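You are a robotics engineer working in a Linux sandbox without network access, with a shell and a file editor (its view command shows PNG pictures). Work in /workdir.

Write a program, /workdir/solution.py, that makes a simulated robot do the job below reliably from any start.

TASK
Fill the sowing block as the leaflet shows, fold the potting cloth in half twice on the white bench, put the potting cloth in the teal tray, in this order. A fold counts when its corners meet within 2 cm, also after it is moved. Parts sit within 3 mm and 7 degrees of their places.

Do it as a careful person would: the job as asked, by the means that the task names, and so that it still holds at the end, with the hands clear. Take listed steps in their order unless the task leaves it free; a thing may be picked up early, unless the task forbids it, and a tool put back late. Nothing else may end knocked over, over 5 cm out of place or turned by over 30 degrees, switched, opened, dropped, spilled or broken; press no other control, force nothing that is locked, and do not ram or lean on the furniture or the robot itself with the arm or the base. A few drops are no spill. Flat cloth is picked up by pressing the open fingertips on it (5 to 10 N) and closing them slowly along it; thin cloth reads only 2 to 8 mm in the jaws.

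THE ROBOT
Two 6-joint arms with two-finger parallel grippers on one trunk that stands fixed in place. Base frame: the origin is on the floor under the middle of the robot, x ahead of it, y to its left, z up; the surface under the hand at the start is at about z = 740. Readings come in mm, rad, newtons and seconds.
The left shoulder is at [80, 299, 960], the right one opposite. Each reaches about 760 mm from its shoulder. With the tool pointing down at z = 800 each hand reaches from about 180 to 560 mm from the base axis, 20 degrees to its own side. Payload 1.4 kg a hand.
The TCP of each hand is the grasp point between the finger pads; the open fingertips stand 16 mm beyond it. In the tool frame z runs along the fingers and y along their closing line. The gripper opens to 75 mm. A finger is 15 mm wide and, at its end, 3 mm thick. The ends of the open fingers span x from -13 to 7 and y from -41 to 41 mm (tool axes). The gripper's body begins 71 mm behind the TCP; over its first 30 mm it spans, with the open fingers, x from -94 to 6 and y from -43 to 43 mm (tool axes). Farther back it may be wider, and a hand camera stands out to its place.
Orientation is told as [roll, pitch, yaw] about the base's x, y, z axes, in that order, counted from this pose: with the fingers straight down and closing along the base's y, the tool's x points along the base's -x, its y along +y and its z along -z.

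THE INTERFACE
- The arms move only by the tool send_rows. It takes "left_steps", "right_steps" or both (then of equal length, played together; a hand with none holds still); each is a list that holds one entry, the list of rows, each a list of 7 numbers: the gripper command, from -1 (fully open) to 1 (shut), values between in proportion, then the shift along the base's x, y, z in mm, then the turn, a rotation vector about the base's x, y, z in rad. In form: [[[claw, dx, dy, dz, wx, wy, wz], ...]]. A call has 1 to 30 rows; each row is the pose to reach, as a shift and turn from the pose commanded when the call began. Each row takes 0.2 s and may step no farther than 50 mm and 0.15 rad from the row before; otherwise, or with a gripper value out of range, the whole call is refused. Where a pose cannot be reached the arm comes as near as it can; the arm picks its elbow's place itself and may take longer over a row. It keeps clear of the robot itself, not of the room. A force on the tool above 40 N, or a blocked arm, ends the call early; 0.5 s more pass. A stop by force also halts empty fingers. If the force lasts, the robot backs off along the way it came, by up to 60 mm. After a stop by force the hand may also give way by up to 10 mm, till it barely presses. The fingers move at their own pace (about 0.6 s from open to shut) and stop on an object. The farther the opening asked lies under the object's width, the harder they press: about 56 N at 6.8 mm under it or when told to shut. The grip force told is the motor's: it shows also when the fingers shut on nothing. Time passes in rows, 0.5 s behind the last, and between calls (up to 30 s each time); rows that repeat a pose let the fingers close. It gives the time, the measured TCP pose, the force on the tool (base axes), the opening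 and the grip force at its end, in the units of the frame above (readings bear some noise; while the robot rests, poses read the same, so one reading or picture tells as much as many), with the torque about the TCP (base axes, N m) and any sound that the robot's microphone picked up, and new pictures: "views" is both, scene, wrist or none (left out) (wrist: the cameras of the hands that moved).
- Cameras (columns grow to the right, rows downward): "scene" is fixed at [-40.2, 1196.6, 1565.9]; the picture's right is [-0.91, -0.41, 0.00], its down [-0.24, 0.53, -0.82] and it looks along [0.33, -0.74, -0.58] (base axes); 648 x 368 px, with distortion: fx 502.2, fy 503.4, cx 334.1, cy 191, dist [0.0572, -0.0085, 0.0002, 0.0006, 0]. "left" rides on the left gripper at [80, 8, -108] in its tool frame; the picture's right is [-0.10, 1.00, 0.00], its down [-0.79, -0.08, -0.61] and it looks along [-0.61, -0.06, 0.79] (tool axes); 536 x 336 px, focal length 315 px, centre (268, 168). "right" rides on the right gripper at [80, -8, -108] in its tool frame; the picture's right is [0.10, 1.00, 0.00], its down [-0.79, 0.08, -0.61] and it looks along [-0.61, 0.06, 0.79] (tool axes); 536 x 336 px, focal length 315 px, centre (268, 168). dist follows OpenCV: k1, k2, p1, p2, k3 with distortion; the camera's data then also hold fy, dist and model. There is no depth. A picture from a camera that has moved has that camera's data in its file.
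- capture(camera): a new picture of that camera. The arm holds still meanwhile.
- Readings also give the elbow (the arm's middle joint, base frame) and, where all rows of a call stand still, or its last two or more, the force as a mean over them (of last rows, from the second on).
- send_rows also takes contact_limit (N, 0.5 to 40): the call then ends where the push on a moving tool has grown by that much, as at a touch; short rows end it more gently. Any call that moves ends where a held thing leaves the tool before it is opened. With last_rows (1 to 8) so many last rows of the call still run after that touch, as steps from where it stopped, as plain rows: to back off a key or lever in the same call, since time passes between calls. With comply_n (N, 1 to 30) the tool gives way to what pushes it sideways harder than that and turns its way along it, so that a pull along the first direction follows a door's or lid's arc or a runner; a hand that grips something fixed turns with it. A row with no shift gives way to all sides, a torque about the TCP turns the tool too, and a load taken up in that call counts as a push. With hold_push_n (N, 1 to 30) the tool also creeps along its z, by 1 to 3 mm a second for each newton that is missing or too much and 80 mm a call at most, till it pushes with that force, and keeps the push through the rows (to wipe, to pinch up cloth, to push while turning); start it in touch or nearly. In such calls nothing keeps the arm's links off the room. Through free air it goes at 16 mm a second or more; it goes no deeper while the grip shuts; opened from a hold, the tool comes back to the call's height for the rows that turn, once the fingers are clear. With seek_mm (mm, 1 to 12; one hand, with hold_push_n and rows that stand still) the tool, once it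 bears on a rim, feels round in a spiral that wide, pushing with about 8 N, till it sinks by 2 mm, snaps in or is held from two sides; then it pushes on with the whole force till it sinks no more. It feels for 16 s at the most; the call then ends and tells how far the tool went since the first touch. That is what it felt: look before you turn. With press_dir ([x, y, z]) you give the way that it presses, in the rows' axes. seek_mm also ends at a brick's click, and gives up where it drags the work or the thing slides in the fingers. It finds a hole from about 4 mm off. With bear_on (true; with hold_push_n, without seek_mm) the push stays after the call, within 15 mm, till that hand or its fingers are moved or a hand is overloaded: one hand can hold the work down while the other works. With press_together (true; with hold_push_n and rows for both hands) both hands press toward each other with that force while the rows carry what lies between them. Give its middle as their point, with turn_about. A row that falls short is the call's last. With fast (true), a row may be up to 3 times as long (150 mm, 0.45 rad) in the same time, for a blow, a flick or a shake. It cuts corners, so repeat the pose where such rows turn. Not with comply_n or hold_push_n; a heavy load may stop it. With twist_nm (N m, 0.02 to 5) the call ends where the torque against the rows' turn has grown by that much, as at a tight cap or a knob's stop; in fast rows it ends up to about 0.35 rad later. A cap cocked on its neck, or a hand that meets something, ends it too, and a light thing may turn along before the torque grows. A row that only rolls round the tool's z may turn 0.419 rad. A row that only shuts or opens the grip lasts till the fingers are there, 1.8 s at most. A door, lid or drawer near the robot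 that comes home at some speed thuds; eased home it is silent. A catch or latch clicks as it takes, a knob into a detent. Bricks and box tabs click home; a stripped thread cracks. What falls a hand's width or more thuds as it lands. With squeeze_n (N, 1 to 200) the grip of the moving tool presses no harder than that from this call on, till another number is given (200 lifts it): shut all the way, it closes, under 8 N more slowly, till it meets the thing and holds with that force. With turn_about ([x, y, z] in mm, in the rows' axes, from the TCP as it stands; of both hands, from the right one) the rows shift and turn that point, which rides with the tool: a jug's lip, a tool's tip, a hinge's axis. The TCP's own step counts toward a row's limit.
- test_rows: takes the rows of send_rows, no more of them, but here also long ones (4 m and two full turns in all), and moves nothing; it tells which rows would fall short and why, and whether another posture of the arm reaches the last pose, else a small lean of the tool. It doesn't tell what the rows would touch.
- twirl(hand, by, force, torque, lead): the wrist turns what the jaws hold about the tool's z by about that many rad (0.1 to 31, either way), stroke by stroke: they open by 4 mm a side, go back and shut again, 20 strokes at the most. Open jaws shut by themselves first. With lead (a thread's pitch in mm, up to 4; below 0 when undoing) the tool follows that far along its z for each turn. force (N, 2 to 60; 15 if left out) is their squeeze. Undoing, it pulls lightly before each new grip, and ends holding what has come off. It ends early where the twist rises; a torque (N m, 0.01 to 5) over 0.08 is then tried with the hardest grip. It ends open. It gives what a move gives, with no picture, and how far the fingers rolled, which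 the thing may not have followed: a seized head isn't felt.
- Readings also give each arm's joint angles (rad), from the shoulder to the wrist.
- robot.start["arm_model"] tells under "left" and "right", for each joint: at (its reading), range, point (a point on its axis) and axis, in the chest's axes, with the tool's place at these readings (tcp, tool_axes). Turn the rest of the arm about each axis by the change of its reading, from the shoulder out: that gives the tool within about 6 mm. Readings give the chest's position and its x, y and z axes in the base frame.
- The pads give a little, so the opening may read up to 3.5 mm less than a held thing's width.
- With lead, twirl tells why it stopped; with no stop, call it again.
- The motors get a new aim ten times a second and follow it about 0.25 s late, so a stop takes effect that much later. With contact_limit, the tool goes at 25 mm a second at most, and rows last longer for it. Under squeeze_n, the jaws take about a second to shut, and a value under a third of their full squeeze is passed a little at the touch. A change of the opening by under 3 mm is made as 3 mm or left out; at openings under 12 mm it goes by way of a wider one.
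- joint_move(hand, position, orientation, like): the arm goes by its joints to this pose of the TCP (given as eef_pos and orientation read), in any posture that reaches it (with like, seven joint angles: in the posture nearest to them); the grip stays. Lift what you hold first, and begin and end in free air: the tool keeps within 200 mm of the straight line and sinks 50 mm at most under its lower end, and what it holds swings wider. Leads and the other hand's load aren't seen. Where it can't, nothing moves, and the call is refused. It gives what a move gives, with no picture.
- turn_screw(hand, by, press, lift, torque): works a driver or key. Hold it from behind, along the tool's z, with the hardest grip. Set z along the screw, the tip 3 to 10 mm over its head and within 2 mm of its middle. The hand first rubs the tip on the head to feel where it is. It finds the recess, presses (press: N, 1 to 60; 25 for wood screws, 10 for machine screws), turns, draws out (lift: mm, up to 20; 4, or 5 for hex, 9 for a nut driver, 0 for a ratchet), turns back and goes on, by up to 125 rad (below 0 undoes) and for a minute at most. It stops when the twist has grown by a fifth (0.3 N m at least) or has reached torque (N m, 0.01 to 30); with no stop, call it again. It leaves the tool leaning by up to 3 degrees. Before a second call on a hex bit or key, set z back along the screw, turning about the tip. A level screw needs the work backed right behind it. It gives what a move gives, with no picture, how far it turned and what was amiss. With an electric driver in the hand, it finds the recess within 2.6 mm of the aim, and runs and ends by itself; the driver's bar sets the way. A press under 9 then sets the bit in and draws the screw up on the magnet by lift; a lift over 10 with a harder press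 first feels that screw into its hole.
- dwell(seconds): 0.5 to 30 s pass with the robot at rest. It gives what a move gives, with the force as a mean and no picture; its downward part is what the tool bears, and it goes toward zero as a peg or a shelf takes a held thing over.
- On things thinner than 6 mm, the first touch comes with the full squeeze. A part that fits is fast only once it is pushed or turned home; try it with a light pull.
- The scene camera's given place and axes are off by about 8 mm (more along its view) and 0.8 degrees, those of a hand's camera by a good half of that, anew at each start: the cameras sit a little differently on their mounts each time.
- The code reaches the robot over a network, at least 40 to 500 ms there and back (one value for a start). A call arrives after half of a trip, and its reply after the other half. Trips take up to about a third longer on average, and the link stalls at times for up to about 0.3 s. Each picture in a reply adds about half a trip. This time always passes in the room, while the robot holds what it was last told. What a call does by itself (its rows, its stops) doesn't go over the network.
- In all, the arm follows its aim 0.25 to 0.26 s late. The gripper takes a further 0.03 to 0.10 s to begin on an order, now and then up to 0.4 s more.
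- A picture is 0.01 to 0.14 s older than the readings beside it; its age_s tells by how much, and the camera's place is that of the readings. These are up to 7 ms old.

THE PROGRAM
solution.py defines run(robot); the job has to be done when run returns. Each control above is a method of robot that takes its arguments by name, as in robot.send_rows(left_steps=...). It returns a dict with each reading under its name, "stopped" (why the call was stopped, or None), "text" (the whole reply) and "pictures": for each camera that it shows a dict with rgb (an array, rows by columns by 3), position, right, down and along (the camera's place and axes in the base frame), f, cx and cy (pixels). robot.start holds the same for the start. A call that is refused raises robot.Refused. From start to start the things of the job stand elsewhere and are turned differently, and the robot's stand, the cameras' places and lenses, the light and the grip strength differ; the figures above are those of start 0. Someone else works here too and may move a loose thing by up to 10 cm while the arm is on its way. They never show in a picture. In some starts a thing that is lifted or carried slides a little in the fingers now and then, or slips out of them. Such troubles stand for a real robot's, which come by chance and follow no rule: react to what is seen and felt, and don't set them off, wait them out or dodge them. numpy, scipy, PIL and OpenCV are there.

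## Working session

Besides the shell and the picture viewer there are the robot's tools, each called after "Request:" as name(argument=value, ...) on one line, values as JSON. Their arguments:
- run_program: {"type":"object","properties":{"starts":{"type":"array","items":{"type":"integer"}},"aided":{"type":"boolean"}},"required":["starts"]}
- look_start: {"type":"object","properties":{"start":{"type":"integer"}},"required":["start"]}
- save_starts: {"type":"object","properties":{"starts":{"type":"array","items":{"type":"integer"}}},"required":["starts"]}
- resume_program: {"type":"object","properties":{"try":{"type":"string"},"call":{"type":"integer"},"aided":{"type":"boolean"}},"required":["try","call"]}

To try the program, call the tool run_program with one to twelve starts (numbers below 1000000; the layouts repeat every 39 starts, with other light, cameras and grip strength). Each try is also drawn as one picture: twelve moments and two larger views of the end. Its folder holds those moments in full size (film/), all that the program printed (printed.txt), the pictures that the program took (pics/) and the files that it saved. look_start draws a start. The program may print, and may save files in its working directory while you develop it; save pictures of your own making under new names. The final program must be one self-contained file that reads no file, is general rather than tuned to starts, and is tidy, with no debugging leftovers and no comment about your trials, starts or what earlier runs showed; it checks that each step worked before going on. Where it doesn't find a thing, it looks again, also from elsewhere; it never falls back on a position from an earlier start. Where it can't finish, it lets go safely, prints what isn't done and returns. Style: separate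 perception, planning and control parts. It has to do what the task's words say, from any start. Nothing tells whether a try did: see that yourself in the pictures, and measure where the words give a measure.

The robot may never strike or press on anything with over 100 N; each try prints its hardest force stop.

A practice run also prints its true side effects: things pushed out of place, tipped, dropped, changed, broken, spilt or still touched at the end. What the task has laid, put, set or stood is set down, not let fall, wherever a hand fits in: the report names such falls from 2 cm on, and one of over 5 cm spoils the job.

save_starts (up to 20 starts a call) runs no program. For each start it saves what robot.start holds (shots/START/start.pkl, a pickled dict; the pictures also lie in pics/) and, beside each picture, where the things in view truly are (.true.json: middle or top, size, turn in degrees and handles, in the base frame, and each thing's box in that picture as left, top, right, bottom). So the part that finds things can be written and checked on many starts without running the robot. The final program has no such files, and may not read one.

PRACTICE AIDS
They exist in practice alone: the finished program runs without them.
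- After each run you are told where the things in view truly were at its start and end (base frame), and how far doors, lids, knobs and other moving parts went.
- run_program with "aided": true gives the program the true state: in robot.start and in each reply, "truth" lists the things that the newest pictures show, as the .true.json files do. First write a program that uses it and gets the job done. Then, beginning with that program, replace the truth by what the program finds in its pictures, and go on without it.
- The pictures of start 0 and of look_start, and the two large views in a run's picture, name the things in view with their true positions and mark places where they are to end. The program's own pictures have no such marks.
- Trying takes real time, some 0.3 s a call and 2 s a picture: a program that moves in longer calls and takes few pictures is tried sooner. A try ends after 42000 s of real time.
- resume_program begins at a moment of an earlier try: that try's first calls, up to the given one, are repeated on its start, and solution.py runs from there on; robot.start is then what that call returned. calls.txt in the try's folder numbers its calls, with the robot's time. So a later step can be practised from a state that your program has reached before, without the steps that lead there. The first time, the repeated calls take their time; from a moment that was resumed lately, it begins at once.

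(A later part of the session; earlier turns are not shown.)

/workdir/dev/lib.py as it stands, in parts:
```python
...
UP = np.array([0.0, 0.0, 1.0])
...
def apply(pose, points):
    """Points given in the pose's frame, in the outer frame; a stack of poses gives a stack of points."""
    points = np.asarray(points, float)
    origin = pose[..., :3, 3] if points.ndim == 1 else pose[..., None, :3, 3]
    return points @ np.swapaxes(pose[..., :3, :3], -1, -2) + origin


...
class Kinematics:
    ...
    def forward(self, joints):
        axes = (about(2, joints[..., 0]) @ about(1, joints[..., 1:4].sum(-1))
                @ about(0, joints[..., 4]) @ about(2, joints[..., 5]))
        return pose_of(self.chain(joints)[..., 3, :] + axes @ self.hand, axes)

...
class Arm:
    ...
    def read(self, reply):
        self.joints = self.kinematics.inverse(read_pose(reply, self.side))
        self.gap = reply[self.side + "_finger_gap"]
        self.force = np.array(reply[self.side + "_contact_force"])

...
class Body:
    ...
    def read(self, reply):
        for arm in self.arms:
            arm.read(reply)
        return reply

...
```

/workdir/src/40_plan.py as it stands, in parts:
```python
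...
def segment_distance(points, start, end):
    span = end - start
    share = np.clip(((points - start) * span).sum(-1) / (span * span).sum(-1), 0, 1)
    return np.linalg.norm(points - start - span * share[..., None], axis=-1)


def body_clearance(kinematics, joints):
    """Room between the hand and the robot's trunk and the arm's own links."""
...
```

```bash
cd /workdir && cat src/20_see.py src/25_seeparts.py
```

```text
# ======================================================================================================
# Perception: pictures and edges
# ======================================================================================================

def sample(image, pixels):
    """The image's values at sub-pixel places of any array shape; zero outside."""
    flat = np.zeros((-(-max(pixels.size, 2) // 1024) * 512, 2), np.float32)
    count = pixels.size // 2
    flat[:count] = pixels.reshape(-1, 2)
    values = cv2.remap(image, flat.reshape(-1, 512, 2), None, cv2.INTER_LINEAR)
    return values.reshape(len(flat), -1)[:count].reshape(pixels.shape[:-1] + image.shape[2:])


def soft(value, low, high):
    """0 at low, 1 at high, linear between."""
    return np.clip((value - low) / (high - low), 0, 1).astype(np.float32)


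class Lens:
    """A pinhole camera model."""

    def __init__(self, picture):
        self.focal = picture["f"]
        self.centre = np.array([picture["cx"], picture["cy"]]) - 0.5
        self.shape = picture["rgb"].shape[:2]

    def project(self, camera, points):
        local = apply(np.linalg.inv(camera), points)
        pixels = local[..., :2] / np.maximum(local[..., 2:], 1.0) * self.focal + self.centre
        return np.clip(pixels, -5000, 5000)

    def free_of(self, camera, hulls, margin=3):
        """1 where none of the convex bodies covers the picture, with a margin in pixels."""
        free = np.ones(self.shape, np.uint8)
        for hull in hulls:
            if apply(np.linalg.inv(camera), hull)[:, 2].min() > 5:
                cv2.fillConvexPoly(free, cv2.convexHull(np.round(self.project(camera, hull)).astype(np.int32)), 0)
        kernel = np.ones((2 * margin + 1,) * 2, np.uint8)
        return cv2.erode(free, kernel, borderType=cv2.BORDER_CONSTANT, borderValue=0).astype(np.float32)


class View:
    """A picture of a hand camera, with colours told relative to the bench's white."""

    def __init__(self, picture, rig, joints, gap):
        self.rig, self.lens, self.joints, self.gap = rig, rig.lens, joints, gap
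        rgb = picture["rgb"].astype(np.float32)
        self.edges = cv2.GaussianBlur(np.sqrt(rgb + 8), (0, 0), 0.7)
        right, down = (cv2.Sobel(self.edges, -1, *order, scale=1 / 8) for order in ((1, 0), (0, 1)))
        self.tensor = cv2.GaussianBlur(np.dstack([(right * right).sum(2), (right * down).sum(2), (down * down).sum(2)]), (0, 0), 1.2)
        self.place()
        smooth = cv2.GaussianBlur(rgb, (0, 0), 0.8) + 6
        relative = smooth / self.bench_white(smooth)
        self.light = relative.mean(2)
        self.red = np.log(relative[..., 0] / relative[..., 1])
        self.blue = np.log(relative[..., 2] / relative[..., 1])

    def place(self):
        """Take the camera's pose from the rig's present calibration."""
        self.tool = self.rig.tool(self.joints)
        self.camera = self.tool @ self.rig.mount
        self.free = self.lens.free_of(self.rig.mount, Hand.hulls(self.gap))

    def bench_white(self, rgb):
        pixels = grid_of(np.arange(0, self.lens.shape[1], 4), np.arange(0, self.lens.shape[0], 4))
        colours, spots = sample(rgb, pixels), self.on_plane(pixels, BENCH)
        plain = ((sample(self.free, pixels) > 0.5) & (colours.max(1) < 1.35 * colours.min(1)) & (colours[:, 1] > 100)
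                 & (np.abs(spots[:, 0] - 450) < 300) & (np.abs(spots[:, 1]) < 650))
        if plain.sum() > 150:
            self.rig.white = np.median(colours[plain], 0)
        return self.rig.white

    def project(self, points):
        return self.lens.project(self.camera, points)

    def on_plane(self, pixels, height):
        rays = np.concatenate([(pixels - self.lens.centre) / self.lens.focal, np.ones_like(pixels[..., :1])], -1)
        rays = rays @ self.camera[:3, :3].T
        return self.camera[:3, 3] + rays * (height - self.camera[2, 3]) / np.minimum(rays[..., 2:], -1e-3)

    def free_of(self, hulls, margin=2):
        return self.free * self.lens.free_of(self.camera, hulls, margin)

    def normals(self, points, directions):
        """Pixels of points on an edge, and the edge's normals in the picture."""
        pixels = self.project(points)
        along = unit(self.project(points + directions * 0.5) - pixels)
        return pixels, along[..., ::-1] * [1, -1]

    def find_edges(self, pixels, normals, reach):
        """Offset and weight of the strongest colour edge within reach along each normal."""
        steps = np.arange(-reach - 0.5, reach + 0.51, 0.25)
        profile = sample(self.edges, pixels[:, None] + steps[:, None] * normals[:, None])
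        slope, steps = np.linalg.norm(profile[:, 4:] - profile[:, :-4], axis=2), steps[2:-2]
        peak, strength = slope.argmax(1), slope.max(1)
        crest = np.maximum(slope - 0.8 * strength[:, None], 0) * (np.abs(steps - steps[peak, None]) < 1.1)
        offsets = (crest * steps).sum(1) / (crest.sum(1) + 1e-9)
        return offsets, np.minimum(strength / 1.2, 1) * (peak > 0) * (peak < len(steps) - 1)


@dataclass
class Fit:
    pose: np.ndarray
    covariance: np.ndarray
    support: float
    count: int


def spread_of(shift, turn, axes=np.eye(3)):
    """Information matrix of a pose known to these standard deviations along and about the axes."""
    scaled = np.kron(np.eye(2), axes) / np.r_[np.broadcast_to(shift, 3), np.broadcast_to(turn, 3)]
    return scaled @ scaled.T


def align(sights, outline, pose, information, reaches, prior=None):
    """Move a thing's pose till its outline lies on the edges in the pictures.

    sights are pairs of a view and a mask of its usable pixels; information tells how firmly the pose is tied to
    the prior. The support is the share of the visible outline that ends on an edge.
    """
    prior = pose if prior is None else prior
    hessian, support, count = information, 0.0, 0
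    for reach in reaches:
        found = []
        for view, usable in sights:
            points, directions = outline(apply(np.linalg.inv(pose), view.camera[:3, 3]))
            pixels, normals = view.normals(apply(pose, points), directions @ pose[:3, :3].T)
            seen = sample(usable, pixels) > 0.99
            offsets, weights = view.find_edges(pixels[seen], normals[seen], reach)
            found.append((view, points[seen], pixels[seen] + normals[seen] * offsets[:, None], normals[seen], weights))
        weights = np.concatenate([entry[4] for entry in found])

        def misses(trial):
            return np.concatenate([((view.project(apply(trial, points)) - goals) * normals).sum(1)
                                   for view, points, goals, normals, _ in found])

        for _ in range(3):
            miss = misses(pose)
            slopes = np.array([(misses(nudged(pose, step)) - miss) / step.sum()
                               for step in np.diag([0.01] * 3 + [1e-4] * 3)])
            weighted = slopes * (weights**2 / (1 + (miss / max(reach / 4, 0.4))**2))
            hessian = weighted @ slopes.T + information
            pose = nudged(pose, -np.linalg.solve(hessian, weighted @ miss + information @ twist_between(prior, pose)))
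        count = len(weights)
        support = ((np.abs(misses(pose)) < 0.8) & (weights > 0.2)).sum() / max(count, 1)
    return Fit(pose, np.linalg.inv(hessian), support, count)


# ======================================================================================================
# Perception: the block, and what it tells about the arms
# ======================================================================================================

def search_block(view, usable, middle, span, yaws):
    """The likeliest level pose of the block's pattern of wood and holes, within span of middle."""
    cell = 4.0
    wood = soft(view.red, 0.15, 0.3) * soft(-view.blue, 0.15, 0.3) * soft(view.light, 0.12, 0.2) * soft(view.light, 0.8, 0.6)
    around_light = cv2.morphologyEx(view.light, cv2.MORPH_CLOSE, np.ones((41, 41), np.uint8))
    evidence = np.dstack([2 * wood - 1, soft(view.light / around_light, 0.85, 0.55) * 2]) * usable[..., None]
    offsets = np.arange(-(span + 160) // cell, (span + 160) // cell + 1) * cell
    spots = grid_of(middle[0] + offsets, middle[1] + offsets, [Block.TOP]).reshape(len(offsets), -1, 3)
    woods, darks = cv2.split(sample(evidence, view.project(spots)))
    stencil = grid_of(np.arange(-38, 39) * cell, np.arange(-38, 39) * cell, [0])
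    inside = (np.abs(spots[..., :2] - middle[:2]) <= span).all(-1)
    toward = -view.camera[:3, 2]
    best = (-np.inf, None)
    for yaw in yaws:
        local = stencil @ about(2, yaw)
        rim = (np.linalg.norm(local[:, None] - Block.HOLES, axis=2) - Block.BORES).min(1)
        edge = (np.abs(local[:, :2]) - Block.HALF).max(1)
        zones = [(edge < -2) & (rim > 2), (edge > 4) & (edge < 14) & (stencil @ toward < 0), rim < -2]
        top, around, holes = ((zone / zone.sum()).reshape(77, 77).astype(np.float32) for zone in zones)
        score = np.where(inside, cv2.filter2D(woods, -1, top - 0.5 * around) + cv2.filter2D(darks, -1, holes - top), -9)
        if score.max() > best[0]:
            best = (score.max(), pose_of(spots[np.unravel_index(score.argmax(), score.shape)], about(2, yaw)))
    return best[1]


def find_block(view, usable, middle, span, yaws, flips=(0.0,)):
    """The best edge fit of the block around the search's result, which may be a hole's pitch off."""
    guess = search_block(view, usable, middle, span, yaws)
    fits = [align([(view, usable)], Block.outline, guess @ pose_of([slide, 0, 0], about(2, flip)),
                  spread_of(25, 4 * DEG), (9, 6, 4, 3, 2, 1.5)) for slide in (0, -51, 51) for flip in flips]
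    return max(fits, key=lambda fit: fit.support * min(fit.count, 200))


class Rig:
    """Where an arm's tool and camera truly are, given its joint readings.

    The errors are a shift of the base, joint offsets, sag under the hand's weight and a twist of the tool.
    """

    SPREAD = np.r_[[4.0] * 3, np.array([1.2] * 5 + [3.0]) * DEG, [1.2 * DEG] * 4, [1.5] * 3, [0.4 * DEG] * 3]

    def __init__(self, start, side):
        picture = start["pictures"][side]
        self.kinematics, self.lens = Kinematics(start, side), Lens(picture)
        self.errors = np.zeros(len(self.SPREAD))
        self.white = np.full(3, 180.0, np.float32)
        axes = rot(rotvec(np.array([picture["right"], picture["down"], picture["along"]]).T))
        self.mount = np.linalg.inv(read_pose(start, side)) @ pose_of(picture["position"], axes)

    def bend(self, joints, errors):
        return errors[3:9] + self.kinematics.levers(joints) * np.r_[0, errors[9:13], 0]

    def tool(self, joints, errors=None):
        errors = self.errors if errors is None else errors
        flange = self.kinematics.forward(joints + self.bend(joints, errors))
        return shifted(flange, errors[:3]) @ pose_of(errors[13:16], rot(errors[16:]))

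    def joints_for(self, tool):
        """The readings at which the tool truly has this pose."""
        flange = shifted(tool, -self.errors[:3]) @ np.linalg.inv(pose_of(self.errors[13:16], rot(self.errors[16:])))
        true = self.kinematics.inverse(flange)
        return true - self.bend(true - self.bend(true, self.errors), self.errors)

    def fit_mount(self, view):
        """Correct the camera's place on the hand by the fingers' outline; tells whether that was found."""
        points, directions = Hand.outline(view.gap)
        pixels, normals = view.normals(apply(view.tool, points), directions @ view.tool[:3, :3].T)
        grey = cv2.GaussianBlur(view.edges.mean(2), (0, 0), 2)
        slope = np.dstack([cv2.Sobel(grey, -1, 1, 0), cv2.Sobel(grey, -1, 0, 1)])
        shifts = grid_of(*[np.arange(-12, 12.1, 1.5)] * 3)
        across = (sample(slope, view.project(apply(view.tool, points + shifts[:, None]))) * normals).sum(2)
        guess = view.tool @ pose_of(shifts[np.minimum(np.abs(across), 3).sum(1).argmax()])
        fit = align([(view, self.lens.free_of(view.camera, []))], lambda eye: (points, directions), guess,
                    spread_of(8, 0.4 * DEG), (5, 3, 2, 1.5), view.tool)
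        if fit.support > 0.6:
            self.mount = np.linalg.inv(fit.pose) @ view.camera
            view.place()
        return fit.support > 0.6


def read_pose(reply, side):
    axes = Rotation.from_euler("xyz", reply[side + "_orientation"]).as_matrix() @ about(1, np.pi)
    return pose_of(reply[side + "_eef_pos"], axes)


class Sighting:
    """The block's pose as one camera saw it, with the means to weigh a miss against it."""

    def __init__(self, view, fit):
        self.view, self.seen = view, np.linalg.inv(view.camera) @ fit.pose
        lever = fit.pose[:3, 3] - apply(view.tool, [0, 0, -170])
        play = np.block([[np.eye(3), np.cross(np.eye(3), lever).T], [np.zeros((3, 3)), np.eye(3)]])
        play = play * np.r_[[0.5] * 3, [0.12 * DEG] * 3]
        self.whiten = np.linalg.inv(np.linalg.cholesky(fit.covariance + play @ play.T))

    def miss(self, errors, block):
        rig = self.view.rig
        return self.whiten @ twist_between(block, rig.tool(self.view.joints, errors) @ rig.mount @ self.seen)


def calibrate(rigs, sightings, block):
    """Fit the rigs' errors and the block's place to the sightings; gives the block and each sighting's miss."""
    size = len(Rig.SPREAD)

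    def unpack(values):
        errors = {rig: values[3 + k * size:3 + (k + 1) * size] * Rig.SPREAD for k, rig in enumerate(rigs)}
        return errors, pose_of([values[0], values[1], Block.TOP], about(2, values[2] / 100))

    def misses(values):
        errors, pose = unpack(values)
        return np.concatenate([sighting.miss(errors[sighting.view.rig], pose) for sighting in sightings] + [values[3:]])

    guess = np.concatenate([block[:2, 3], [100 * heading(block[:3, 0])]] + [rig.errors / Rig.SPREAD for rig in rigs])
    solution = least_squares(misses, guess, loss="soft_l1", f_scale=2.5, max_nfev=15)
    errors, block = unpack(solution.x)
    for rig in rigs:
        rig.errors = errors[rig]
    return block, np.linalg.norm(solution.fun[:6 * len(sightings)].reshape(-1, 6), axis=1)


# ======================================================================================================
# Perception: the parts
# ======================================================================================================

# Logarithms of red to green, of blue to green and of the brightness, each relative to the bench.
COLOURS = {
    "red": (0.95, -0.08, -0.65), "yellow": (0.2, -1.1, -0.33), "blue": (-0.41, 0.52, -0.5), "green": (-0.48, -0.42, -0.75),
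    "purple": (0.4, 0.58, -0.8), "rubber": (0.64, -0.5, -0.5), "steel": (0.03, -0.02, -0.35), "beech": (0.18, -0.28, -0.2),
    "grey": (-0.03, 0.03, -0.55), "brass": (0.25, -0.93, -0.6), "milky": (0.01, 0.0, -0.2), "black": (0.02, 0.02, -1.25),
    "bristle": (0.14, -0.23, -0.35),
}


def likeness(view, material):
    """How well each pixel's colour fits a material, from 0 to 1; saturation may differ more than hue."""
    red, blue, light = COLOURS[material]
    strength = np.hypot(red, blue)
    along = ((view.red - red) * red + (view.blue - blue) * blue) / strength / (0.06 + 0.25 * strength)
    across = ((view.red - red) * blue - (view.blue - blue) * red) / strength / (0.06 + 0.1 * strength)
    return np.exp(-0.5 * (along**2 + across**2 + ((np.log(view.light) - light) / 0.45)**2)).astype(np.float32)


def part_scores(sights, part, poses):
    """For each pose, how well the part's colours and sides would match the pictures, from 0 to 1."""
    feet, axes = poses[:, None, :3, 3], poses[:, None, :3, 2]
    heights, radii = part.bands[:, :1], part.bands[:, 1:]
    total, weight = np.zeros(len(poses)), np.zeros(len(poses))
    for view, usable in sights:
        near = np.flatnonzero(sample(cv2.dilate(usable, np.ones((41, 41))), view.project((feet + axes * 35)[:, 0])))
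        centres, ray = feet[near] + axes[near] * heights, view.camera[:3, 3] - feet[near] - axes[near] * 35
        side = unit(np.cross(axes[near], ray))
        front = np.cross(side, axes[near])
        faces = np.stack([view.project(centres + radii * (0.83 * front + way * side)) for way in (0.55, -0.55)])
        rims = np.stack([view.project(centres + radii * way * side) for way in (1, -1)])
        materials = np.array(part.band_materials)
        colour = np.zeros(faces.shape[:-1])
        for material in set(part.band_materials):
            colour[..., materials == material] = sample(likeness(view, material), faces[:, :, materials == material])
        across = unit(rims[0] - rims[1])
        products = np.stack([across[..., 0]**2, 2 * across[..., 0] * across[..., 1], across[..., 1]**2], -1)
        edge = soft(np.sqrt(np.maximum((sample(view.tensor, rims) * products).sum(-1), 0)), 0.05, 0.4)
        face_seen, rim_seen = sample(usable, faces), sample(usable, rims)
        colour = (colour * face_seen).sum((0, 2)) / (face_seen.sum((0, 2)) + 1)
        edges = (edge * rim_seen).sum(2) / (rim_seen.sum(2) + 0.5)
        share = face_seen.mean((0, 2)) * soft(np.linalg.norm(ray[:, 0], axis=1), 900, 400)
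        total[near] += share * np.sqrt(colour * np.sqrt(edges.prod(0)))
        weight[near] += share
    return total / (weight + 0.25)


def peaks(poses, scores, count, apart=15):
    """The best poses that lie apart from each other."""
    scores, best = scores.copy(), []
    middles = apply(poses, [0, 0, 35])
    for _ in range(count):
        k = scores.argmax()
        best.append(poses[k])
        scores[np.linalg.norm(middles - middles[k], axis=1) < apart] = -1
    return best


def standing_poses(middle, span, step):
    offsets = np.arange(-span, span + 0.1, step)
    return pose_of(grid_of(middle[0] + offsets, middle[1] + offsets, [middle[2]]))


def fit_part(sights, part, guesses, information, reaches=(5, 3, 2, 1.5)):
    """Align the best of the guessed poses; gives the fit and a rating of it from 0 to 1."""
    guess = guesses[part_scores(sights, part, guesses).argmax()]
    fit = align(sights, part.outline, guess, information, reaches)
    return fit, float(np.sqrt(fit.support * part_scores(sights, part, fit.pose[None])[0]))
```

```bash
cd /workdir && cat src/40_plan.py src/44_grasps.py src/60_control.py src/70_survey.py
```

```text
# ======================================================================================================
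# Planning: reach, clearance, ways and viewpoints
# ======================================================================================================

def reachable(kinematics, joints):
    return ((joints > kinematics.LIMITS[:, 0]) & (joints < kinematics.LIMITS[:, 1])).all(-1)


def segment_distance(points, start, end):
    span = end - start
    share = np.clip(((points - start) * span).sum(-1) / (span * span).sum(-1), 0, 1)
    return np.linalg.norm(points - start - span * share[..., None], axis=-1)


def body_clearance(kinematics, joints):
    """Room between the hand and the robot's trunk and the arm's own links."""
    balls = np.array([[90, 0, -122, 24], [45, 0, -122, 9], [0, 0, 8, 20], [-10, 0, -72, 50], [-65, 0, -72, 50]])
    centres = apply(kinematics.forward(joints), balls[:, :3])
    chain = kinematics.chain(joints)[..., None, :]
    beyond = np.abs(centres - [-20, 0, 870]) - [180, 400, 35]
    trunk = np.linalg.norm(np.maximum(beyond, 0), axis=-1)
    foot = segment_distance(centres, kinematics.base - 60 * UP, kinematics.base) - 55
    upper = segment_distance(centres, chain[..., 0, :, :], chain[..., 1, :, :]) - 42
    fore = segment_distance(centres, chain[..., 1, :, :], chain[..., 2, :, :]) - 38
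    return (np.minimum.reduce([trunk, foot, upper, fore]) - balls[:, 3]).min(-1)


def joint_way(kinematics, start, end, step=40.0):
    """Evenly spaced joint values after start up to end, in steps that one row can take."""
    poses = kinematics.forward(np.linspace(start, end, 13))
    shift = np.linalg.norm(np.diff(poses[:, :3, 3], axis=0), axis=1).max()
    turn = np.linalg.norm(rotvec(poses[1:, :3, :3] @ np.swapaxes(poses[:-1, :3, :3], 1, 2)), axis=1).max()
    return np.linspace(start, end, int(12 * max(shift / step, turn / 0.125)) + 2)[1:]


class Lookouts:
    """Postures of an arm from which its camera looks down on the bench from a safe height."""

    def __init__(self, rig):
        self.rig, kinematics = rig, rig.kinematics
        side = np.sign(kinematics.base[1])
        table = grid_of(np.arange(220, 541, 53), side * np.arange(-40, 641, 68), (895, 940, 985, 1030),
                        np.arange(-120, 121, 20) * DEG, np.arange(-22, 45, 11) * DEG)
        joints = kinematics.inverse(tool_pose(table[:, :3], table[:, 3], table[:, 4]))
        joints = joints[reachable(kinematics, joints) & (joints[:, 2] > 0.5)]
        self.joints = joints[body_clearance(kinematics, joints) > 25]

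    def sight(self, points, gap):
        """For each posture and point: 1 if seen from close by, less from afar or at a slant, 0 if hidden."""
        lens, cameras = self.rig.lens, self.rig.tool(self.joints) @ self.rig.mount
        seen = sample(lens.free_of(self.rig.mount, Hand.hulls(gap), 18), lens.project(cameras, points))
        rays = cameras[:, None, :3, 3] - points
        distance = np.linalg.norm(rays, axis=2)
        behind_trunk = (points[:, 0] + rays[..., 0] * (905 - points[:, 2]) / rays[..., 2]) < 170
        return seen * ~behind_trunk * soft(distance, 800, 330) * soft(rays[..., 2] / distance, 0.3, 0.55)

    def covering(self, points, gap, count, taken=()):
        """Postures that together show the points best, each unlike the others and those taken before."""
        sight, need, chosen = self.sight(points, gap), np.ones(len(points)), list(taken)
        for _ in range(count):
            novelty = np.ones(len(sight))
            for joints in chosen:
                novelty *= 1 - 0.7 * np.exp(-((self.joints - joints)**2).sum(1))
            best = (sight @ need * novelty).argmax()
            need *= 1 - 0.65 * sight[best]
            chosen.append(self.joints[best])
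        return chosen[len(taken):]

    def spread(self, points, gap, count, taken):
        """Postures that show nearly all of the points and lie far apart in the joints."""
        sight = self.sight(points, gap).mean(1)
        pool, chosen = self.joints[sight > 0.72 * sight.max()], list(taken)
        for _ in range(count):
            apart = np.linalg.norm((pool[:, None] - np.array(chosen)) * [1.5, 1.5, 1, 1, 1.5, 0.7], axis=2)
            chosen.append(pool[apart.min(1).argmax()])
        return chosen[len(taken):]


def shortest_tour(start, stops):
    stops, tour = list(stops), [start]
    while stops:
        tour.append(stops.pop(int(np.argmin([np.abs(stop - tour[-1]).max() for stop in stops]))))
    return tour[1:]


def high_way(kinematics, start, end, load=(), floor=865.0):
    """Joint values from one raised posture to another, bowed upward to keep the hand and its load above floor."""
    way, balls = joint_way(kinematics, start, end), np.array([*Hand.balls(40), *load])
    bow = np.sin(np.linspace(0, np.pi, len(way) + 1)[1:, None])
    best = (-np.inf, way)
    for back, out in itertools.product((0, 0.1, 0.2, 0.35), (0, 0.25, 0.5)):
        trial = way + bow * [0, -back, 0, -out, 0, 0]
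        height = (apply(kinematics.forward(trial), balls[:, :3])[..., 2] - balls[:, 3]).min(1)
        room = min(height.min() - min(floor, height[0], height[-1]) + 2, body_clearance(kinematics, trial).min() - 8, 0)
        if room > best[0]:
            best = (room, trial)
    stops = np.r_[[start], best[1]]
    return np.concatenate([joint_way(kinematics, a, b, 48) for a, b in zip(stops, stops[1:])])


# ======================================================================================================
# Planning: taking and placing parts
# ======================================================================================================

HOLE_DEPTH = 20.0
CARRY_HEIGHT = 846.0


class Obstacles:
    """The bench, the block and the parts, as the hand must keep clear of them."""

    def __init__(self, block, places):
        self.block, self.places = block, places

    def clearance(self, tools, balls, with_block=True):
        """Least room around balls that ride with each tool pose."""
        centres = apply(tools, balls[:, :3]).reshape(-1, 3)
        room = np.full(len(centres), 60.0)
        low = np.flatnonzero(centres[:, 2] - np.resize(balls[:, 3], len(centres)) < BENCH + 120)
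        centres = centres[low]
        if with_block:
            room[low] = np.minimum(centres[:, 2] - BENCH + 4, Block.distance(apply(np.linalg.inv(self.block), centres)) + 6)
        for part, pose in self.places.items():
            near = np.flatnonzero(np.linalg.norm(centres - apply(pose, [0, 0, 40]), axis=1) < 110)
            distance = part.distance(apply(np.linalg.inv(pose), centres[near]))
            room[low[near]] = np.minimum(room[low[near]], distance)
        room = room.reshape(tools.shape[:-2] + (-1,))
        return np.where(room < 60, room - balls[:, 3], 60).min(-1)


@dataclass
class Access:
    """A way for the hand to a part's place: tool poses from the place up to where the part can be carried."""

    poses: np.ndarray
    gap: float
    room: float
    merit: float


def jaw_gap(part, height):
    """The width of the part where fingers with their TCP at this height touch it."""
    return 2 * part.radius(np.linspace(height - Hand.TIP, height + 35, 30)).max()


def accesses(rig, obstacles, part, place, height, slants, in_hole=False):
    """The best access to a place for each slant of the part's axis against the fingers, or None where there is none."""
    axis, grip = place[:3, 2], apply(place, [0, 0, height])
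    bearing = heading(grip - rig.kinematics.base)
    if axis[2] > 0.95:
        yaws = bearing + np.arange(-130, 131, 10) * DEG
    else:
        yaws = heading(axis) + np.array([0, np.pi])
    table = grid_of(slants, yaws, (0, 0.35, 0.8))
    slant, yaw, backing = table.T
    ahead = about(2, yaw)[..., 0]
    tilt = slant - np.arctan2(ahead @ axis, axis[2])
    straight = HOLE_DEPTH + 6 if in_hole else 8
    rise = CARRY_HEIGHT - part.balls(place)[:, 2].min() + 4
    rises = np.r_[0, straight / 2, np.linspace(straight, rise, 6)]
    backs = np.maximum(rises - straight, 0)[:, None] * backing[:, None, None] * ahead[:, None]
    tools = tool_pose(grip + rises[:, None] * UP - backs, yaw[:, None], tilt[:, None])
    joints = rig.joints_for(tools)
    keep = reachable(rig.kinematics, joints).all(1) & (np.abs(tilt) < 70 * DEG)
    keep[keep] = body_clearance(rig.kinematics, joints[keep]).min(1) > 12
    tools, joints, slant, yaw, backing, tilt = (values[keep] for values in (tools, joints, slant, yaw, backing, tilt))
    best = [None] * len(slants)
    if not len(tools):
        return best
    carried = tools[..., :3, 3] - grip
    load_room = obstacles.clearance(pose_of(carried[:, 2:]), part.balls(place), with_block=False).min(1)
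    comfort = (3 * soft(joints[..., 2].min(1), 0.36, 0.7) - 1.2 * np.abs(wrap(yaw - bearing)) - 1.5 * np.abs(backing - tilt)
               + 2 * soft(np.abs(joints[..., 5]).max(1), 1.93, 1.6) - 10 * soft(grip[0] - 520, 0, 60) * soft(tilt, 0.25, 0))
    for spare, worth in ((18, 0), (11, -2.5)):
        gap = jaw_gap(part, height) + spare
        rooms = np.minimum(obstacles.clearance(tools, Hand.balls(gap)).min(1), load_room + 2)
        merits = np.minimum(rooms, 12) + np.minimum(rooms, 25) / 8 + comfort + worth
        for k, value in enumerate(slants):
            for j in np.flatnonzero((slant == value) & (rooms > 3)):
                if best[k] is None or merits[j] > best[k].merit:
                    best[k] = Access(tools[j], gap, rooms[j], merits[j])
    return best


SLANTS = np.arange(-10, 56, 5) * DEG


def best_transfer(sources, targets):
    """The pair of accesses with the same slant whose worse half is best, or None."""
    pairs = [(a, b) for a, b in zip(sources, targets) if a and b]
    return max(pairs, key=lambda pair: 2 * min(pair[0].merit, pair[1].merit) + pair[0].merit + pair[1].merit, default=None)


def seat_of(block, part):
    return block @ pose_of(Block.HOLES[part.hole] - HOLE_DEPTH * UP)


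# ======================================================================================================
# Control
# ======================================================================================================

class Arm:
    """One arm's readings and commands. The command leads the wanted joints by the lag that friction causes."""

    FRICTION = np.array([2.0, 4.0, 3.0, 2.5, 2.0, 2.0]) / 1000

    def __init__(self, start, side):
        self.side, self.rig = side, Rig(start, side)
        self.kinematics = self.rig.kinematics
        self.read(start)
        self.take_stock()
        self.opening = self.gap

    def read(self, reply):
        self.joints = self.kinematics.inverse(read_pose(reply, self.side))
        self.gap = reply[self.side + "_finger_gap"]
        self.force = np.array(reply[self.side + "_contact_force"])

    def take_stock(self):
        """Go on from where the arm stands, as the robot does after a call that ended early."""
        self.command, self.lag, self.drift = self.joints, np.zeros(6), np.zeros(6)

    @property
    def pose(self):
        return self.rig.tool(self.joints)

    @property
    def wanted(self):
        return self.command - self.lag

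    @property
    def goal(self):
        return self.rig.tool(self.wanted)

    def rows(self, commands, gaps):
        origin = self.kinematics.forward(self.command)
        return [[float(np.clip(1 - 2 * gap / Hand.OPEN, -1, 1)), *map(float, twist_between(origin, pose))]
                for pose, gap in zip(self.kinematics.forward(commands), gaps)]


class Body:
    """Moves the arms and takes their pictures."""

    def __init__(self, robot):
        self.robot = robot
        self.left, self.right = self.arms = Arm(robot.start, "left"), Arm(robot.start, "right")

    def read(self, reply):
        for arm in self.arms:
            arm.read(reply)
        return reply

    def play(self, ways, gaps=None, rest=0, touching=False, **options):
        """Lead arms through wanted joint values while their fingers go evenly to new gaps.

        Tells whether all rows ran. In free air the lag is measured anew at the end.
        """
        count = max(len(way) for way in ways.values())
        tracks = {}
        for arm, way in ways.items():
            way = np.r_[way, np.repeat(way[-1:], count + rest - len(way), 0)]
            ahead = way[np.minimum(np.arange(len(way)) + 1, len(way) - 1)] - np.r_[[arm.wanted], way[:-1]]
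            lags = []
            for step in ahead:
                drift = np.where(np.abs(step) > 0.0004, np.sign(step), arm.drift)
                arm.lag, arm.drift = arm.lag + arm.FRICTION * (drift - arm.drift), drift
                lags.append(arm.lag)
            gap = (gaps or {}).get(arm, arm.opening)
            tracks[arm] = way + lags, np.interp(np.arange(1, len(way) + 1), [0, count], [arm.opening, gap])
        for first in range(0, count + rest, 30):
            part = {arm: (commands[first:first + 30], widths[first:first + 30]) for arm, (commands, widths) in tracks.items()}
            steps = {arm.side + "_steps": [arm.rows(*part[arm])] for arm in part}
            reply = self.read(self.robot.send_rows(views="none", **steps, **options))
            for arm, (commands, widths) in part.items():
                arm.command, arm.opening = commands[-1], widths[-1]
            if reply["stopped"] or "out of reach" in reply["text"]:
                for arm in part:
                    arm.take_stock()
                return False
        for arm in ways:
            if not touching:
                arm.lag = arm.command - arm.joints
        return True

    def follow(self, arm, poses, step=30.0, gap=None, **options):
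        """Move the tool in straight lines through poses."""
        stops = [arm.goal, *poses]
        way = arm.rig.joints_for(np.array([pose for a, b in zip(stops, stops[1:]) for pose in poses_between(a, b, step)]))
        return self.play({arm: way}, None if gap is None else {arm: gap}, **options)

    def travel(self, arm, joints, gap=None, load=()):
        """Go from one raised posture to another."""
        return self.play({arm: high_way(arm.kinematics, arm.wanted, joints, load)}, None if gap is None else {arm: gap}, rest=1)

    def settle(self, arm, pose, point, across=0.6, upright=2.0, tries=8):
        """Correct the arm till a point that rides with the tool is where the pose puts it; tells whether it is."""
        for _ in range(tries):
            miss = apply(arm.pose, point) - apply(pose, point)
            say('   settle',miss,twist_between(pose,arm.pose)[3:]/DEG)  # DEV
            if np.hypot(*miss[:2]) < across and abs(miss[2]) < upright:
                return True
            if not self.follow(arm, [pose], 3.0, rest=1):
                break
        return False

    def grip(self, arm, gap, force=200):
        """Open or shut the fingers, and tell the gap that they reach."""
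        self.play({arm: arm.wanted[None]}, {arm: gap}, rest=1, touching=True, squeeze_n=force)
        return arm.gap

    def look(self, arm):
        """A picture taken at rest."""
        for _ in range(3):
            before = arm.pose
            self.read(self.robot.dwell(seconds=0.5))
            if np.abs(twist_between(before, arm.pose) * [1, 1, 1, 150, 150, 150]).max() < 1.0:
                break
        return View(self.robot.capture(camera=arm.side)["pictures"][arm.side], arm.rig, arm.joints, arm.gap)


# ======================================================================================================
# The job
# ======================================================================================================

class Workplace:
    """What is known of the things on the bench, and the looking that keeps it up to date."""

    def __init__(self, robot):
        self.body = Body(robot)
        self.left, self.right = self.body.arms
        self.lookouts = {arm: Lookouts(arm.rig) for arm in self.body.arms}
        self.block = None
        self.first_views = [View(robot.start["pictures"][arm.side], arm.rig, arm.joints, arm.gap) for arm in self.body.arms]

    def park(self, arm):
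        side = np.sign(arm.kinematics.base[1])
        self.body.travel(arm, arm.kinematics.inverse(tool_pose([270, side * 520, 980], side * 0.5, 0.1)))

    def look_from(self, arm, joints, gap=0.0):
        self.body.travel(arm, joints, gap)
        return self.body.look(arm)

    def fit_mounts(self):
        for arm, view in zip(self.body.arms, self.first_views):
            others = iter(self.lookouts[arm].covering(np.array([[400, arm.kinematics.base[1], BENCH]]), Hand.OPEN, 3))
            while not arm.rig.fit_mount(view):
                joints = next(others, None)
                if joints is None:
                    raise Failure(f"the {arm.side} camera does not show its fingers")
                view = self.look_from(arm, joints, Hand.OPEN)

    def sight_block(self, view):
        """The empty block in a picture of a camera that may be some degrees off; None if it is not there."""
        def fits():
            if self.block is not None:
                yield align([(view, view.free)], Block.outline, self.block, spread_of(25, 4 * DEG), (9, 6, 4, 3, 2, 1.5))
                yield find_block(view, view.free, self.block[:2, 3], 60, heading(self.block[:3, 0]) + np.arange(-12, 13, 3) * DEG)
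            yield find_block(view, view.free, np.array([590, 330]), 240, np.arange(0, 180, 4) * DEG, (0, np.pi))

        return next((fit for fit in fits() if fit.support > 0.72 and fit.count > 200), None)

    def survey(self):
        """Find the block and calibrate both arms on it; gives the left camera's pictures."""
        self.fit_mounts()
        rigs, sightings, views = [arm.rig for arm in self.body.arms], [], []

        def note(view):
            views.append(view)
            fit = self.sight_block(view)
            if fit is not None:
                sightings.append(Sighting(view, fit))
                self.block, misses = calibrate(rigs, sightings, fit.pose)
                say('block',round(fit.support,2),fit.count,'misses',misses.round(1))  # DEV

        self.park(self.right)
        area = grid_of(np.arange(450, 760, 40), np.arange(120, 600, 40), [Block.TOP])
        for joints in self.lookouts[self.left].covering(area, 0.0, 5):
            if self.block is None:
                note(self.look_from(self.left, joints))
        if self.block is None:
            raise Failure("the sowing block was not found")
        for arm, count in ((self.left, 7), (self.right, 7)):
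            postures = self.lookouts[arm].spread(apply(self.block, np.r_[Block.HOLES, Block.CORNERS]), 0.0, count, [arm.joints])
            for joints in shortest_tour(arm.joints, postures):
                note(self.look_from(arm, joints))
            self.park(arm)
        self.sightings=sightings  # DEV
        for view in views:
            view.place()
        return [view for view in views if view.rig is self.left.rig]
```

```bash
cd /workdir && cat dev/build.sh dev/devhead.py dev/off.py dev/common.py dev/x1.py dev/fitprof.py dev/t9.py; ls runs; cat shots/0/*.true.json | head -c 3000; ls shots/0 shots/0/*
```

```text
#!/bin/bash
# build.sh [experiment.py] : dev build with recorder;  build.sh final : tidy build
cd /workdir
if [ "$1" = final ]; then cat src/*.py | grep -v '# DEV$' > solution.py; else
cat src/*.py dev/devhead.py > dev/lib.py
if [ -n "$1" ]; then cat dev/lib.py dev/$1 > solution.py; else cat dev/lib.py dev/devrun.py > solution.py; fi; fi
python3 -m py_compile solution.py
import pickle, time, traceback
_TXT=open('log.txt','w'); _CLOCK=[0,0]
def say(*a): print(f'[{_CLOCK[0]} {_CLOCK[1]:.0f}s]',*a,file=_TXT,flush=True)
np.set_printoptions(precision=2,suppress=True,linewidth=200)
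class Recorder:
    def __init__(s,robot):
        s.robot=robot; s.start=robot.start; s.Refused=robot.Refused; s.f=open('log.pkl','wb'); pickle.dump(('start',{},robot.start),s.f); s.T={}; s.note(robot.start)
    def note(s,r):
        for t in r.get('truth',[]): s.T[t['name']]=t
    def __getattr__(s,n):
        def call(**k):
            r=getattr(s.robot,n)(**k); pickle.dump((n,k,r),s.f); s.f.flush(); _CLOCK[0]+=1; _CLOCK[1]=r.get('time_s',_CLOCK[1]); s.note(r); s.last=r
            if r.get('stopped') or (n=='send_rows' and 'out of reach' in r['text']): say('STOP',r['stopped'],r['text'][:300])
            return r
        return call
"""offline helpers: from off import *"""
import os,sys,glob,subprocess
_c=os.getcwd(); os.makedirs('/tmp/off',exist_ok=True); os.chdir('/tmp/off')
exec(''.join(open(f).read() for f in sorted(glob.glob('/workdir/src/*.py')))+open('/workdir/dev/devhead.py').read())
os.chdir(_c)
from common import load,truth,save,grid,label,up,calls
say=print
def rundir(n,s=None): return sorted(os.path.basename(d) for d in glob.glob(f'/workdir/runs/{int(n):03d}_start{"*" if s is None else s}'))
class Fake:
    def __init__(s,start): s.start=start
def replay(run):
    """-> workplace, views (each with .rgb,.n,.side,.truth)"""
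    L=calls(run); W=Workplace(Fake(L[0][2])); W.fit_mounts(); T={}
    p=f'/workdir/runs/{run}/cal.pkl'
    if os.path.exists(p):
        c=pickle.load(open(p,'rb')); W.block=c['block']
        for a in W.body.arms: a.rig.errors,a.rig.mount=c['rigs'][a.side]
    V=[]
    for i,(n,k,r) in enumerate(L):
        if 'left_eef_pos' in r: W.body.read(r)
        for t in r.get('truth',[]): T[t['name']]=t
        if n=='capture' and k['camera']!='scene':
            a=getattr(W,k['camera']); v=View(r['pictures'][a.side],a.rig,a.joints,a.gap); v.rgb=r['pictures'][a.side]['rgb']; v.n=i; v.side=a.side; v.truth=dict(T); V.append(v)
    W.T=T
    return W,V
def draw(v,pts=(),col=(0,255,255),k=1,im=None,mask=False):
    if im is None:
        im=v.rgb.copy()
        if mask: im[v.free<.5]=(im[v.free<.5]*[1.,.5,1.]+[40,0,40]).clip(0,255)
        im=up(im,k)
    if len(pts):
        for u in (v.project(np.array(pts))+.5)*k:
            if 0<=u[0]<im.shape[1] and 0<=u[1]<im.shape[0]: im[int(u[1]),int(u[0])]=col
    return im
def flip(im): return np.ascontiguousarray(im[::-1,::-1])
def blockpts(v,B): return apply(B,Block.outline(apply(np.linalg.inv(B),v.camera[:3,3]))[0])
import pickle, json, numpy as np, cv2
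def load(s):
    return pickle.load(open(f'/workdir/shots/{s}/start.pkl','rb'))
def truth(s):
    T={}
    for c in ('scene','left','right'):
        for t in json.load(open(f'/workdir/shots/{s}/pics/000_{c}.true.json'))['things']:
            T.setdefault(t['name'],t)
    return T
def save(name,rgb):
    cv2.imwrite('/workdir/view/'+name, cv2.cvtColor(np.ascontiguousarray(rgb),cv2.COLOR_RGB2BGR))
def grid(ims,n):
    h=max(i.shape[0] for i in ims); w=max(i.shape[1] for i in ims)
    out=np.zeros((h*((len(ims)+n-1)//n),w*n,3),np.uint8)
    for k,i in enumerate(ims):
        out[(k//n)*h:(k//n)*h+i.shape[0],(k%n)*w:(k%n)*w+i.shape[1]]=i
    return out
def label(im,t):
    im=np.ascontiguousarray(im).copy()
    cv2.putText(im,str(t),(4,16),cv2.FONT_HERSHEY_SIMPLEX,0.55,(255,255,0),2)
    return im
from scipy.spatial.transform import Rotation as Rot
def up(i,k): return cv2.resize(np.ascontiguousarray(i),None,fx=k,fy=k,interpolation=cv2.INTER_CUBIC)
def rlog(d): return pickle.load(open(f'/workdir/runs/{d}/log.pkl','rb'))
def calls(d):
    f=open(f'/workdir/runs/{d}/log.pkl','rb'); out=[]
    while True:
        try: out.append(pickle.load(f))
        except Exception: return out
def run(robot):
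    robot=Recorder(robot); t=time.time()
    W=Workplace(robot); views=W.survey()
    area=grid_of(np.arange(170,720,30),np.arange(40,620,30),[BENCH+40])
    for j in shortest_tour(W.left.joints,W.lookouts[W.left].covering(area,0.,5)): views.append(W.look_from(W.left,j))
    for a in W.body.arms: say(a.rig.errors/Rig.SPREAD)
    say('block',W.block[:3,3],heading(W.block[:3,0])/DEG,robot.T['sowing block'],time.time()-t)
    pickle.dump(dict(block=W.block,rigs={a.side:(a.rig.errors,a.rig.mount) for a in W.body.arms}),open('cal.pkl','wb'))
from off import *
SETS=[]
for run in ('015_start0','016_start0'):
    W,V=replay(run); b=W.T['sowing block']; G=W.block@np.linalg.inv(pose_of([*b['centre'][:2],768],about(2,b['yaw']*DEG)))
    SETS.append(([v for v in V if v.side=='left'],{p.name:pose_of(apply(G,[*W.T[p.name]['centre'][:2],740])) for p in PARTS}))
out=pickle.load(open('calib.pkl','rb'))
from common import rlog
for run,rows in out.items():
    L=rlog(run); W=Workplace(Fake(L[0][4])); W.fit_mounts(); T={}
    for l in L:
        for t in l[4]['truth']: T[t['name']]=t
    V=[]
    for l,x in zip([l for l in L if l[0][0]=='v'],rows):
        W.body.read(l[4]); v=View(l[4]['pictures']['left'],W.left.rig,W.left.joints,W.left.gap); v.camera=pose_of(x['p'],x['R']); v.rgb=l[4]['pictures']['left']['rgb']; V.append(v)
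    SETS.append((V,{p.name:pose_of([*T[p.name]['centre'][:2],740]) for p in PARTS}))
def instances(part):
    for V,P in SETS:
        for v in V:
            T=P[part.name]; d=np.linalg.norm(v.camera[:3,3]-T[:3,3])
            if d>330: continue
            others=[q.hull(P[q.name]) for q in PARTS if q is not part and np.linalg.norm(v.camera[:3,3]-P[q.name][:3,3])<d]
            m=v.free_of(others)
            if (sample(m,v.project(part.hull(T)))>.5).mean()<.7: continue
            f=align([(v,m)],part.outline,T,spread_of(2,.1*DEG),(5,3,2,1.5)); yield v,m,f,d
if __name__=='__main__':
    ims=[]
    for part in [PARTS[1]]+PARTS[5:]:
        I=sorted(instances(part),key=lambda i:i[3]+250*unit(i[0].camera[:3,3]-i[2].pose[:3,3])[2]); print(part.name,len(I),np.median([i[2].support for i in I]))
        I=[i for i in I if sample(i[1],i[0].project(i[2].pose[None,:3,3]))[0]>.5 and i[0].project(i[2].pose[:3,3])[1]>25]
        for v,m,f,d in I[:2]:
            p=f.pose[:3,3]; e=v.camera[:3,3]-p; w=unit(e-[0,0,40]); r=unit(np.cross(UP,w)); u=np.cross(w,r)
            A,Z=np.meshgrid(np.arange(-24,24,1/5),np.arange(52,-48,-1/5)); c=p+[0,0,40]; im=sample(v.rgb,v.project(c+A[...,None]*r+Z[...,None]*u))
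            P=apply(f.pose,part.outline(apply(np.linalg.inv(f.pose),v.camera[:3,3]))[0]); D=P-v.camera[:3,3]; Q=v.camera[:3,3]+D*(((c-v.camera[:3,3])@w)/(D@w))[:,None]-c
            for q in Q: cv2.circle(im,(int((q@r+24)*5+.5),int((52-q@u)*5+.5)),1,(0,255,255),-1)
            ims.append(label(im,f'{np.hypot(*e[:2]):.0f} {e[2]:.0f} {f.support:.2f}'))
    save('a.png',grid(ims,6))
from off import *
import time
t0=time.time()
for s in range(39):
    T=truth(s); b=T['sowing block']; rig=Rig(load(s),'left'); B=pose_of([*b['centre'][:2],768],about(2,b['yaw']*DEG))
    places={p:pose_of([*T[p.name]['centre'][:2],740]) for p in PARTS if p.name in T}; out=[]
    for p in PARTS:
        if p not in places: continue
        src=places.pop(p); O=Obstacles(B,places)
        A=accesses(rig,O,p,src,p.grip,SLANTS); C=accesses(rig,O,p,seat_of(B,p),p.grip,SLANTS,True); pr=best_transfer(A,C)
        if pr is None: out.append(f"{p.name[:6]}:NONE "+''.join('x' if a else '.' for a in A)+' '+''.join('x' if a else '.' for a in C))
        elif min(pr[0].room,pr[1].room)<7: out.append(f"{p.name[:6]}:{pr[0].room:.0f}/{pr[1].room:.0f}")
        places[p]=seat_of(B,p)
    if out: print(s,out)
print(time.time()-t0)
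003_start3
004_start8
005_start18
005_start24
005_start9
006_start5
007_start5
008_start5
009_start5
010_start5
011_start0
012_start0
012_start1
013_start1
014_start0
015_start0
016_start0
017_start0
shots/0/start.pkl

shots/0:
pics
start.pkl

shots/0/pics:
000_left.json
000_left.png
000_left.true.json
000_right.json
000_right.png
000_right.true.json
000_scene.json
000_scene.png
000_scene.true.jsoncat: 'shots/0/*.true.json': No such file or directory
```

View /workdir/start0/pics/000_scene.png

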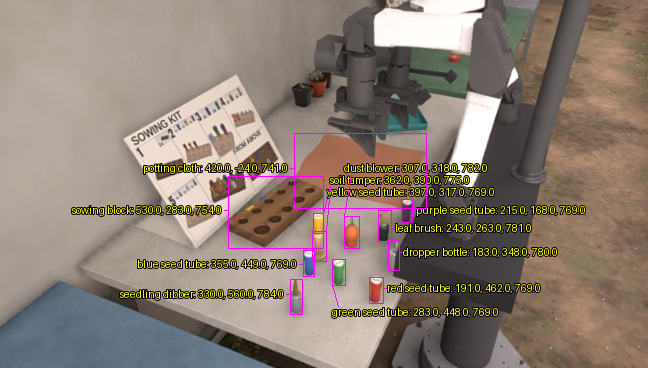

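```bash
cd /workdir && python3 - <<'E'
import re
p='src/40_plan.py'; s=open(p).read()
a=s.index('def body_clearance'); b=s.index('def joint_way')
s=s[:a]+'''def body_clearance(kinematics, joints, gap=45.0):
    """Room between the hand and the robot's trunk and the arm's own links."""
    fingers = [[x, side * (gap / 2 + y), z, radius] for side in (1, -1)
               for x, y, z, radius in ((0, 0, 10, 6), (0, 4, -18, 6), (-5, 12, -55, 11), (-9, 8, -80, 15), (-79, 8, -77, 15))]
    balls = np.array([*fingers, [90, 0, -122, 22], [45, 0, -122, 8], [-44, 0, -115, 36]])
    centres = apply(kinematics.forward(joints), balls[:, :3])
    chain = kinematics.chain(joints)[..., None, :]
    trunk = np.linalg.norm(np.maximum(np.abs(centres - TRUNK_MIDDLE) - TRUNK_HALF, 0), axis=-1)
    foot = segment_distance(centres, kinematics.base - 100 * UP, kinematics.base) - 38
    upper = segment_distance(centres, chain[..., 0, :, :], chain[..., 1, :, :]) - 42
    fore = segment_distance(centres, chain[..., 1, :, :], chain[..., 2, :, :]) - 38
    return (np.minimum.reduce([trunk, foot, upper, fore]) - balls[:, 3]).min(-1)


'''+s[b:]
s=s.replace('''def reachable(kinematics''','''TRUNK_MIDDLE, TRUNK_HALF = np.array([0.0, 0.0, 827.0]), np.array([160.0, 430.0, 33.0])


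def reachable(kinematics''',1)
s=s.replace("(905 - points[:, 2]) / rays[..., 2]) < 170","(860 - points[:, 2]) / rays[..., 2]) < 170")
s=s.replace("self.joints = joints[body_clearance(kinematics, joints) > 25]","self.joints = joints[body_clearance(kinematics, joints) > 35]")
s=s.replace("body_clearance(kinematics, trial).min() - 8","body_clearance(kinematics, trial).min() - 20")
open(p,'w').write(s)
E
dev/build.sh x1.py
```

```text
(no output)
```

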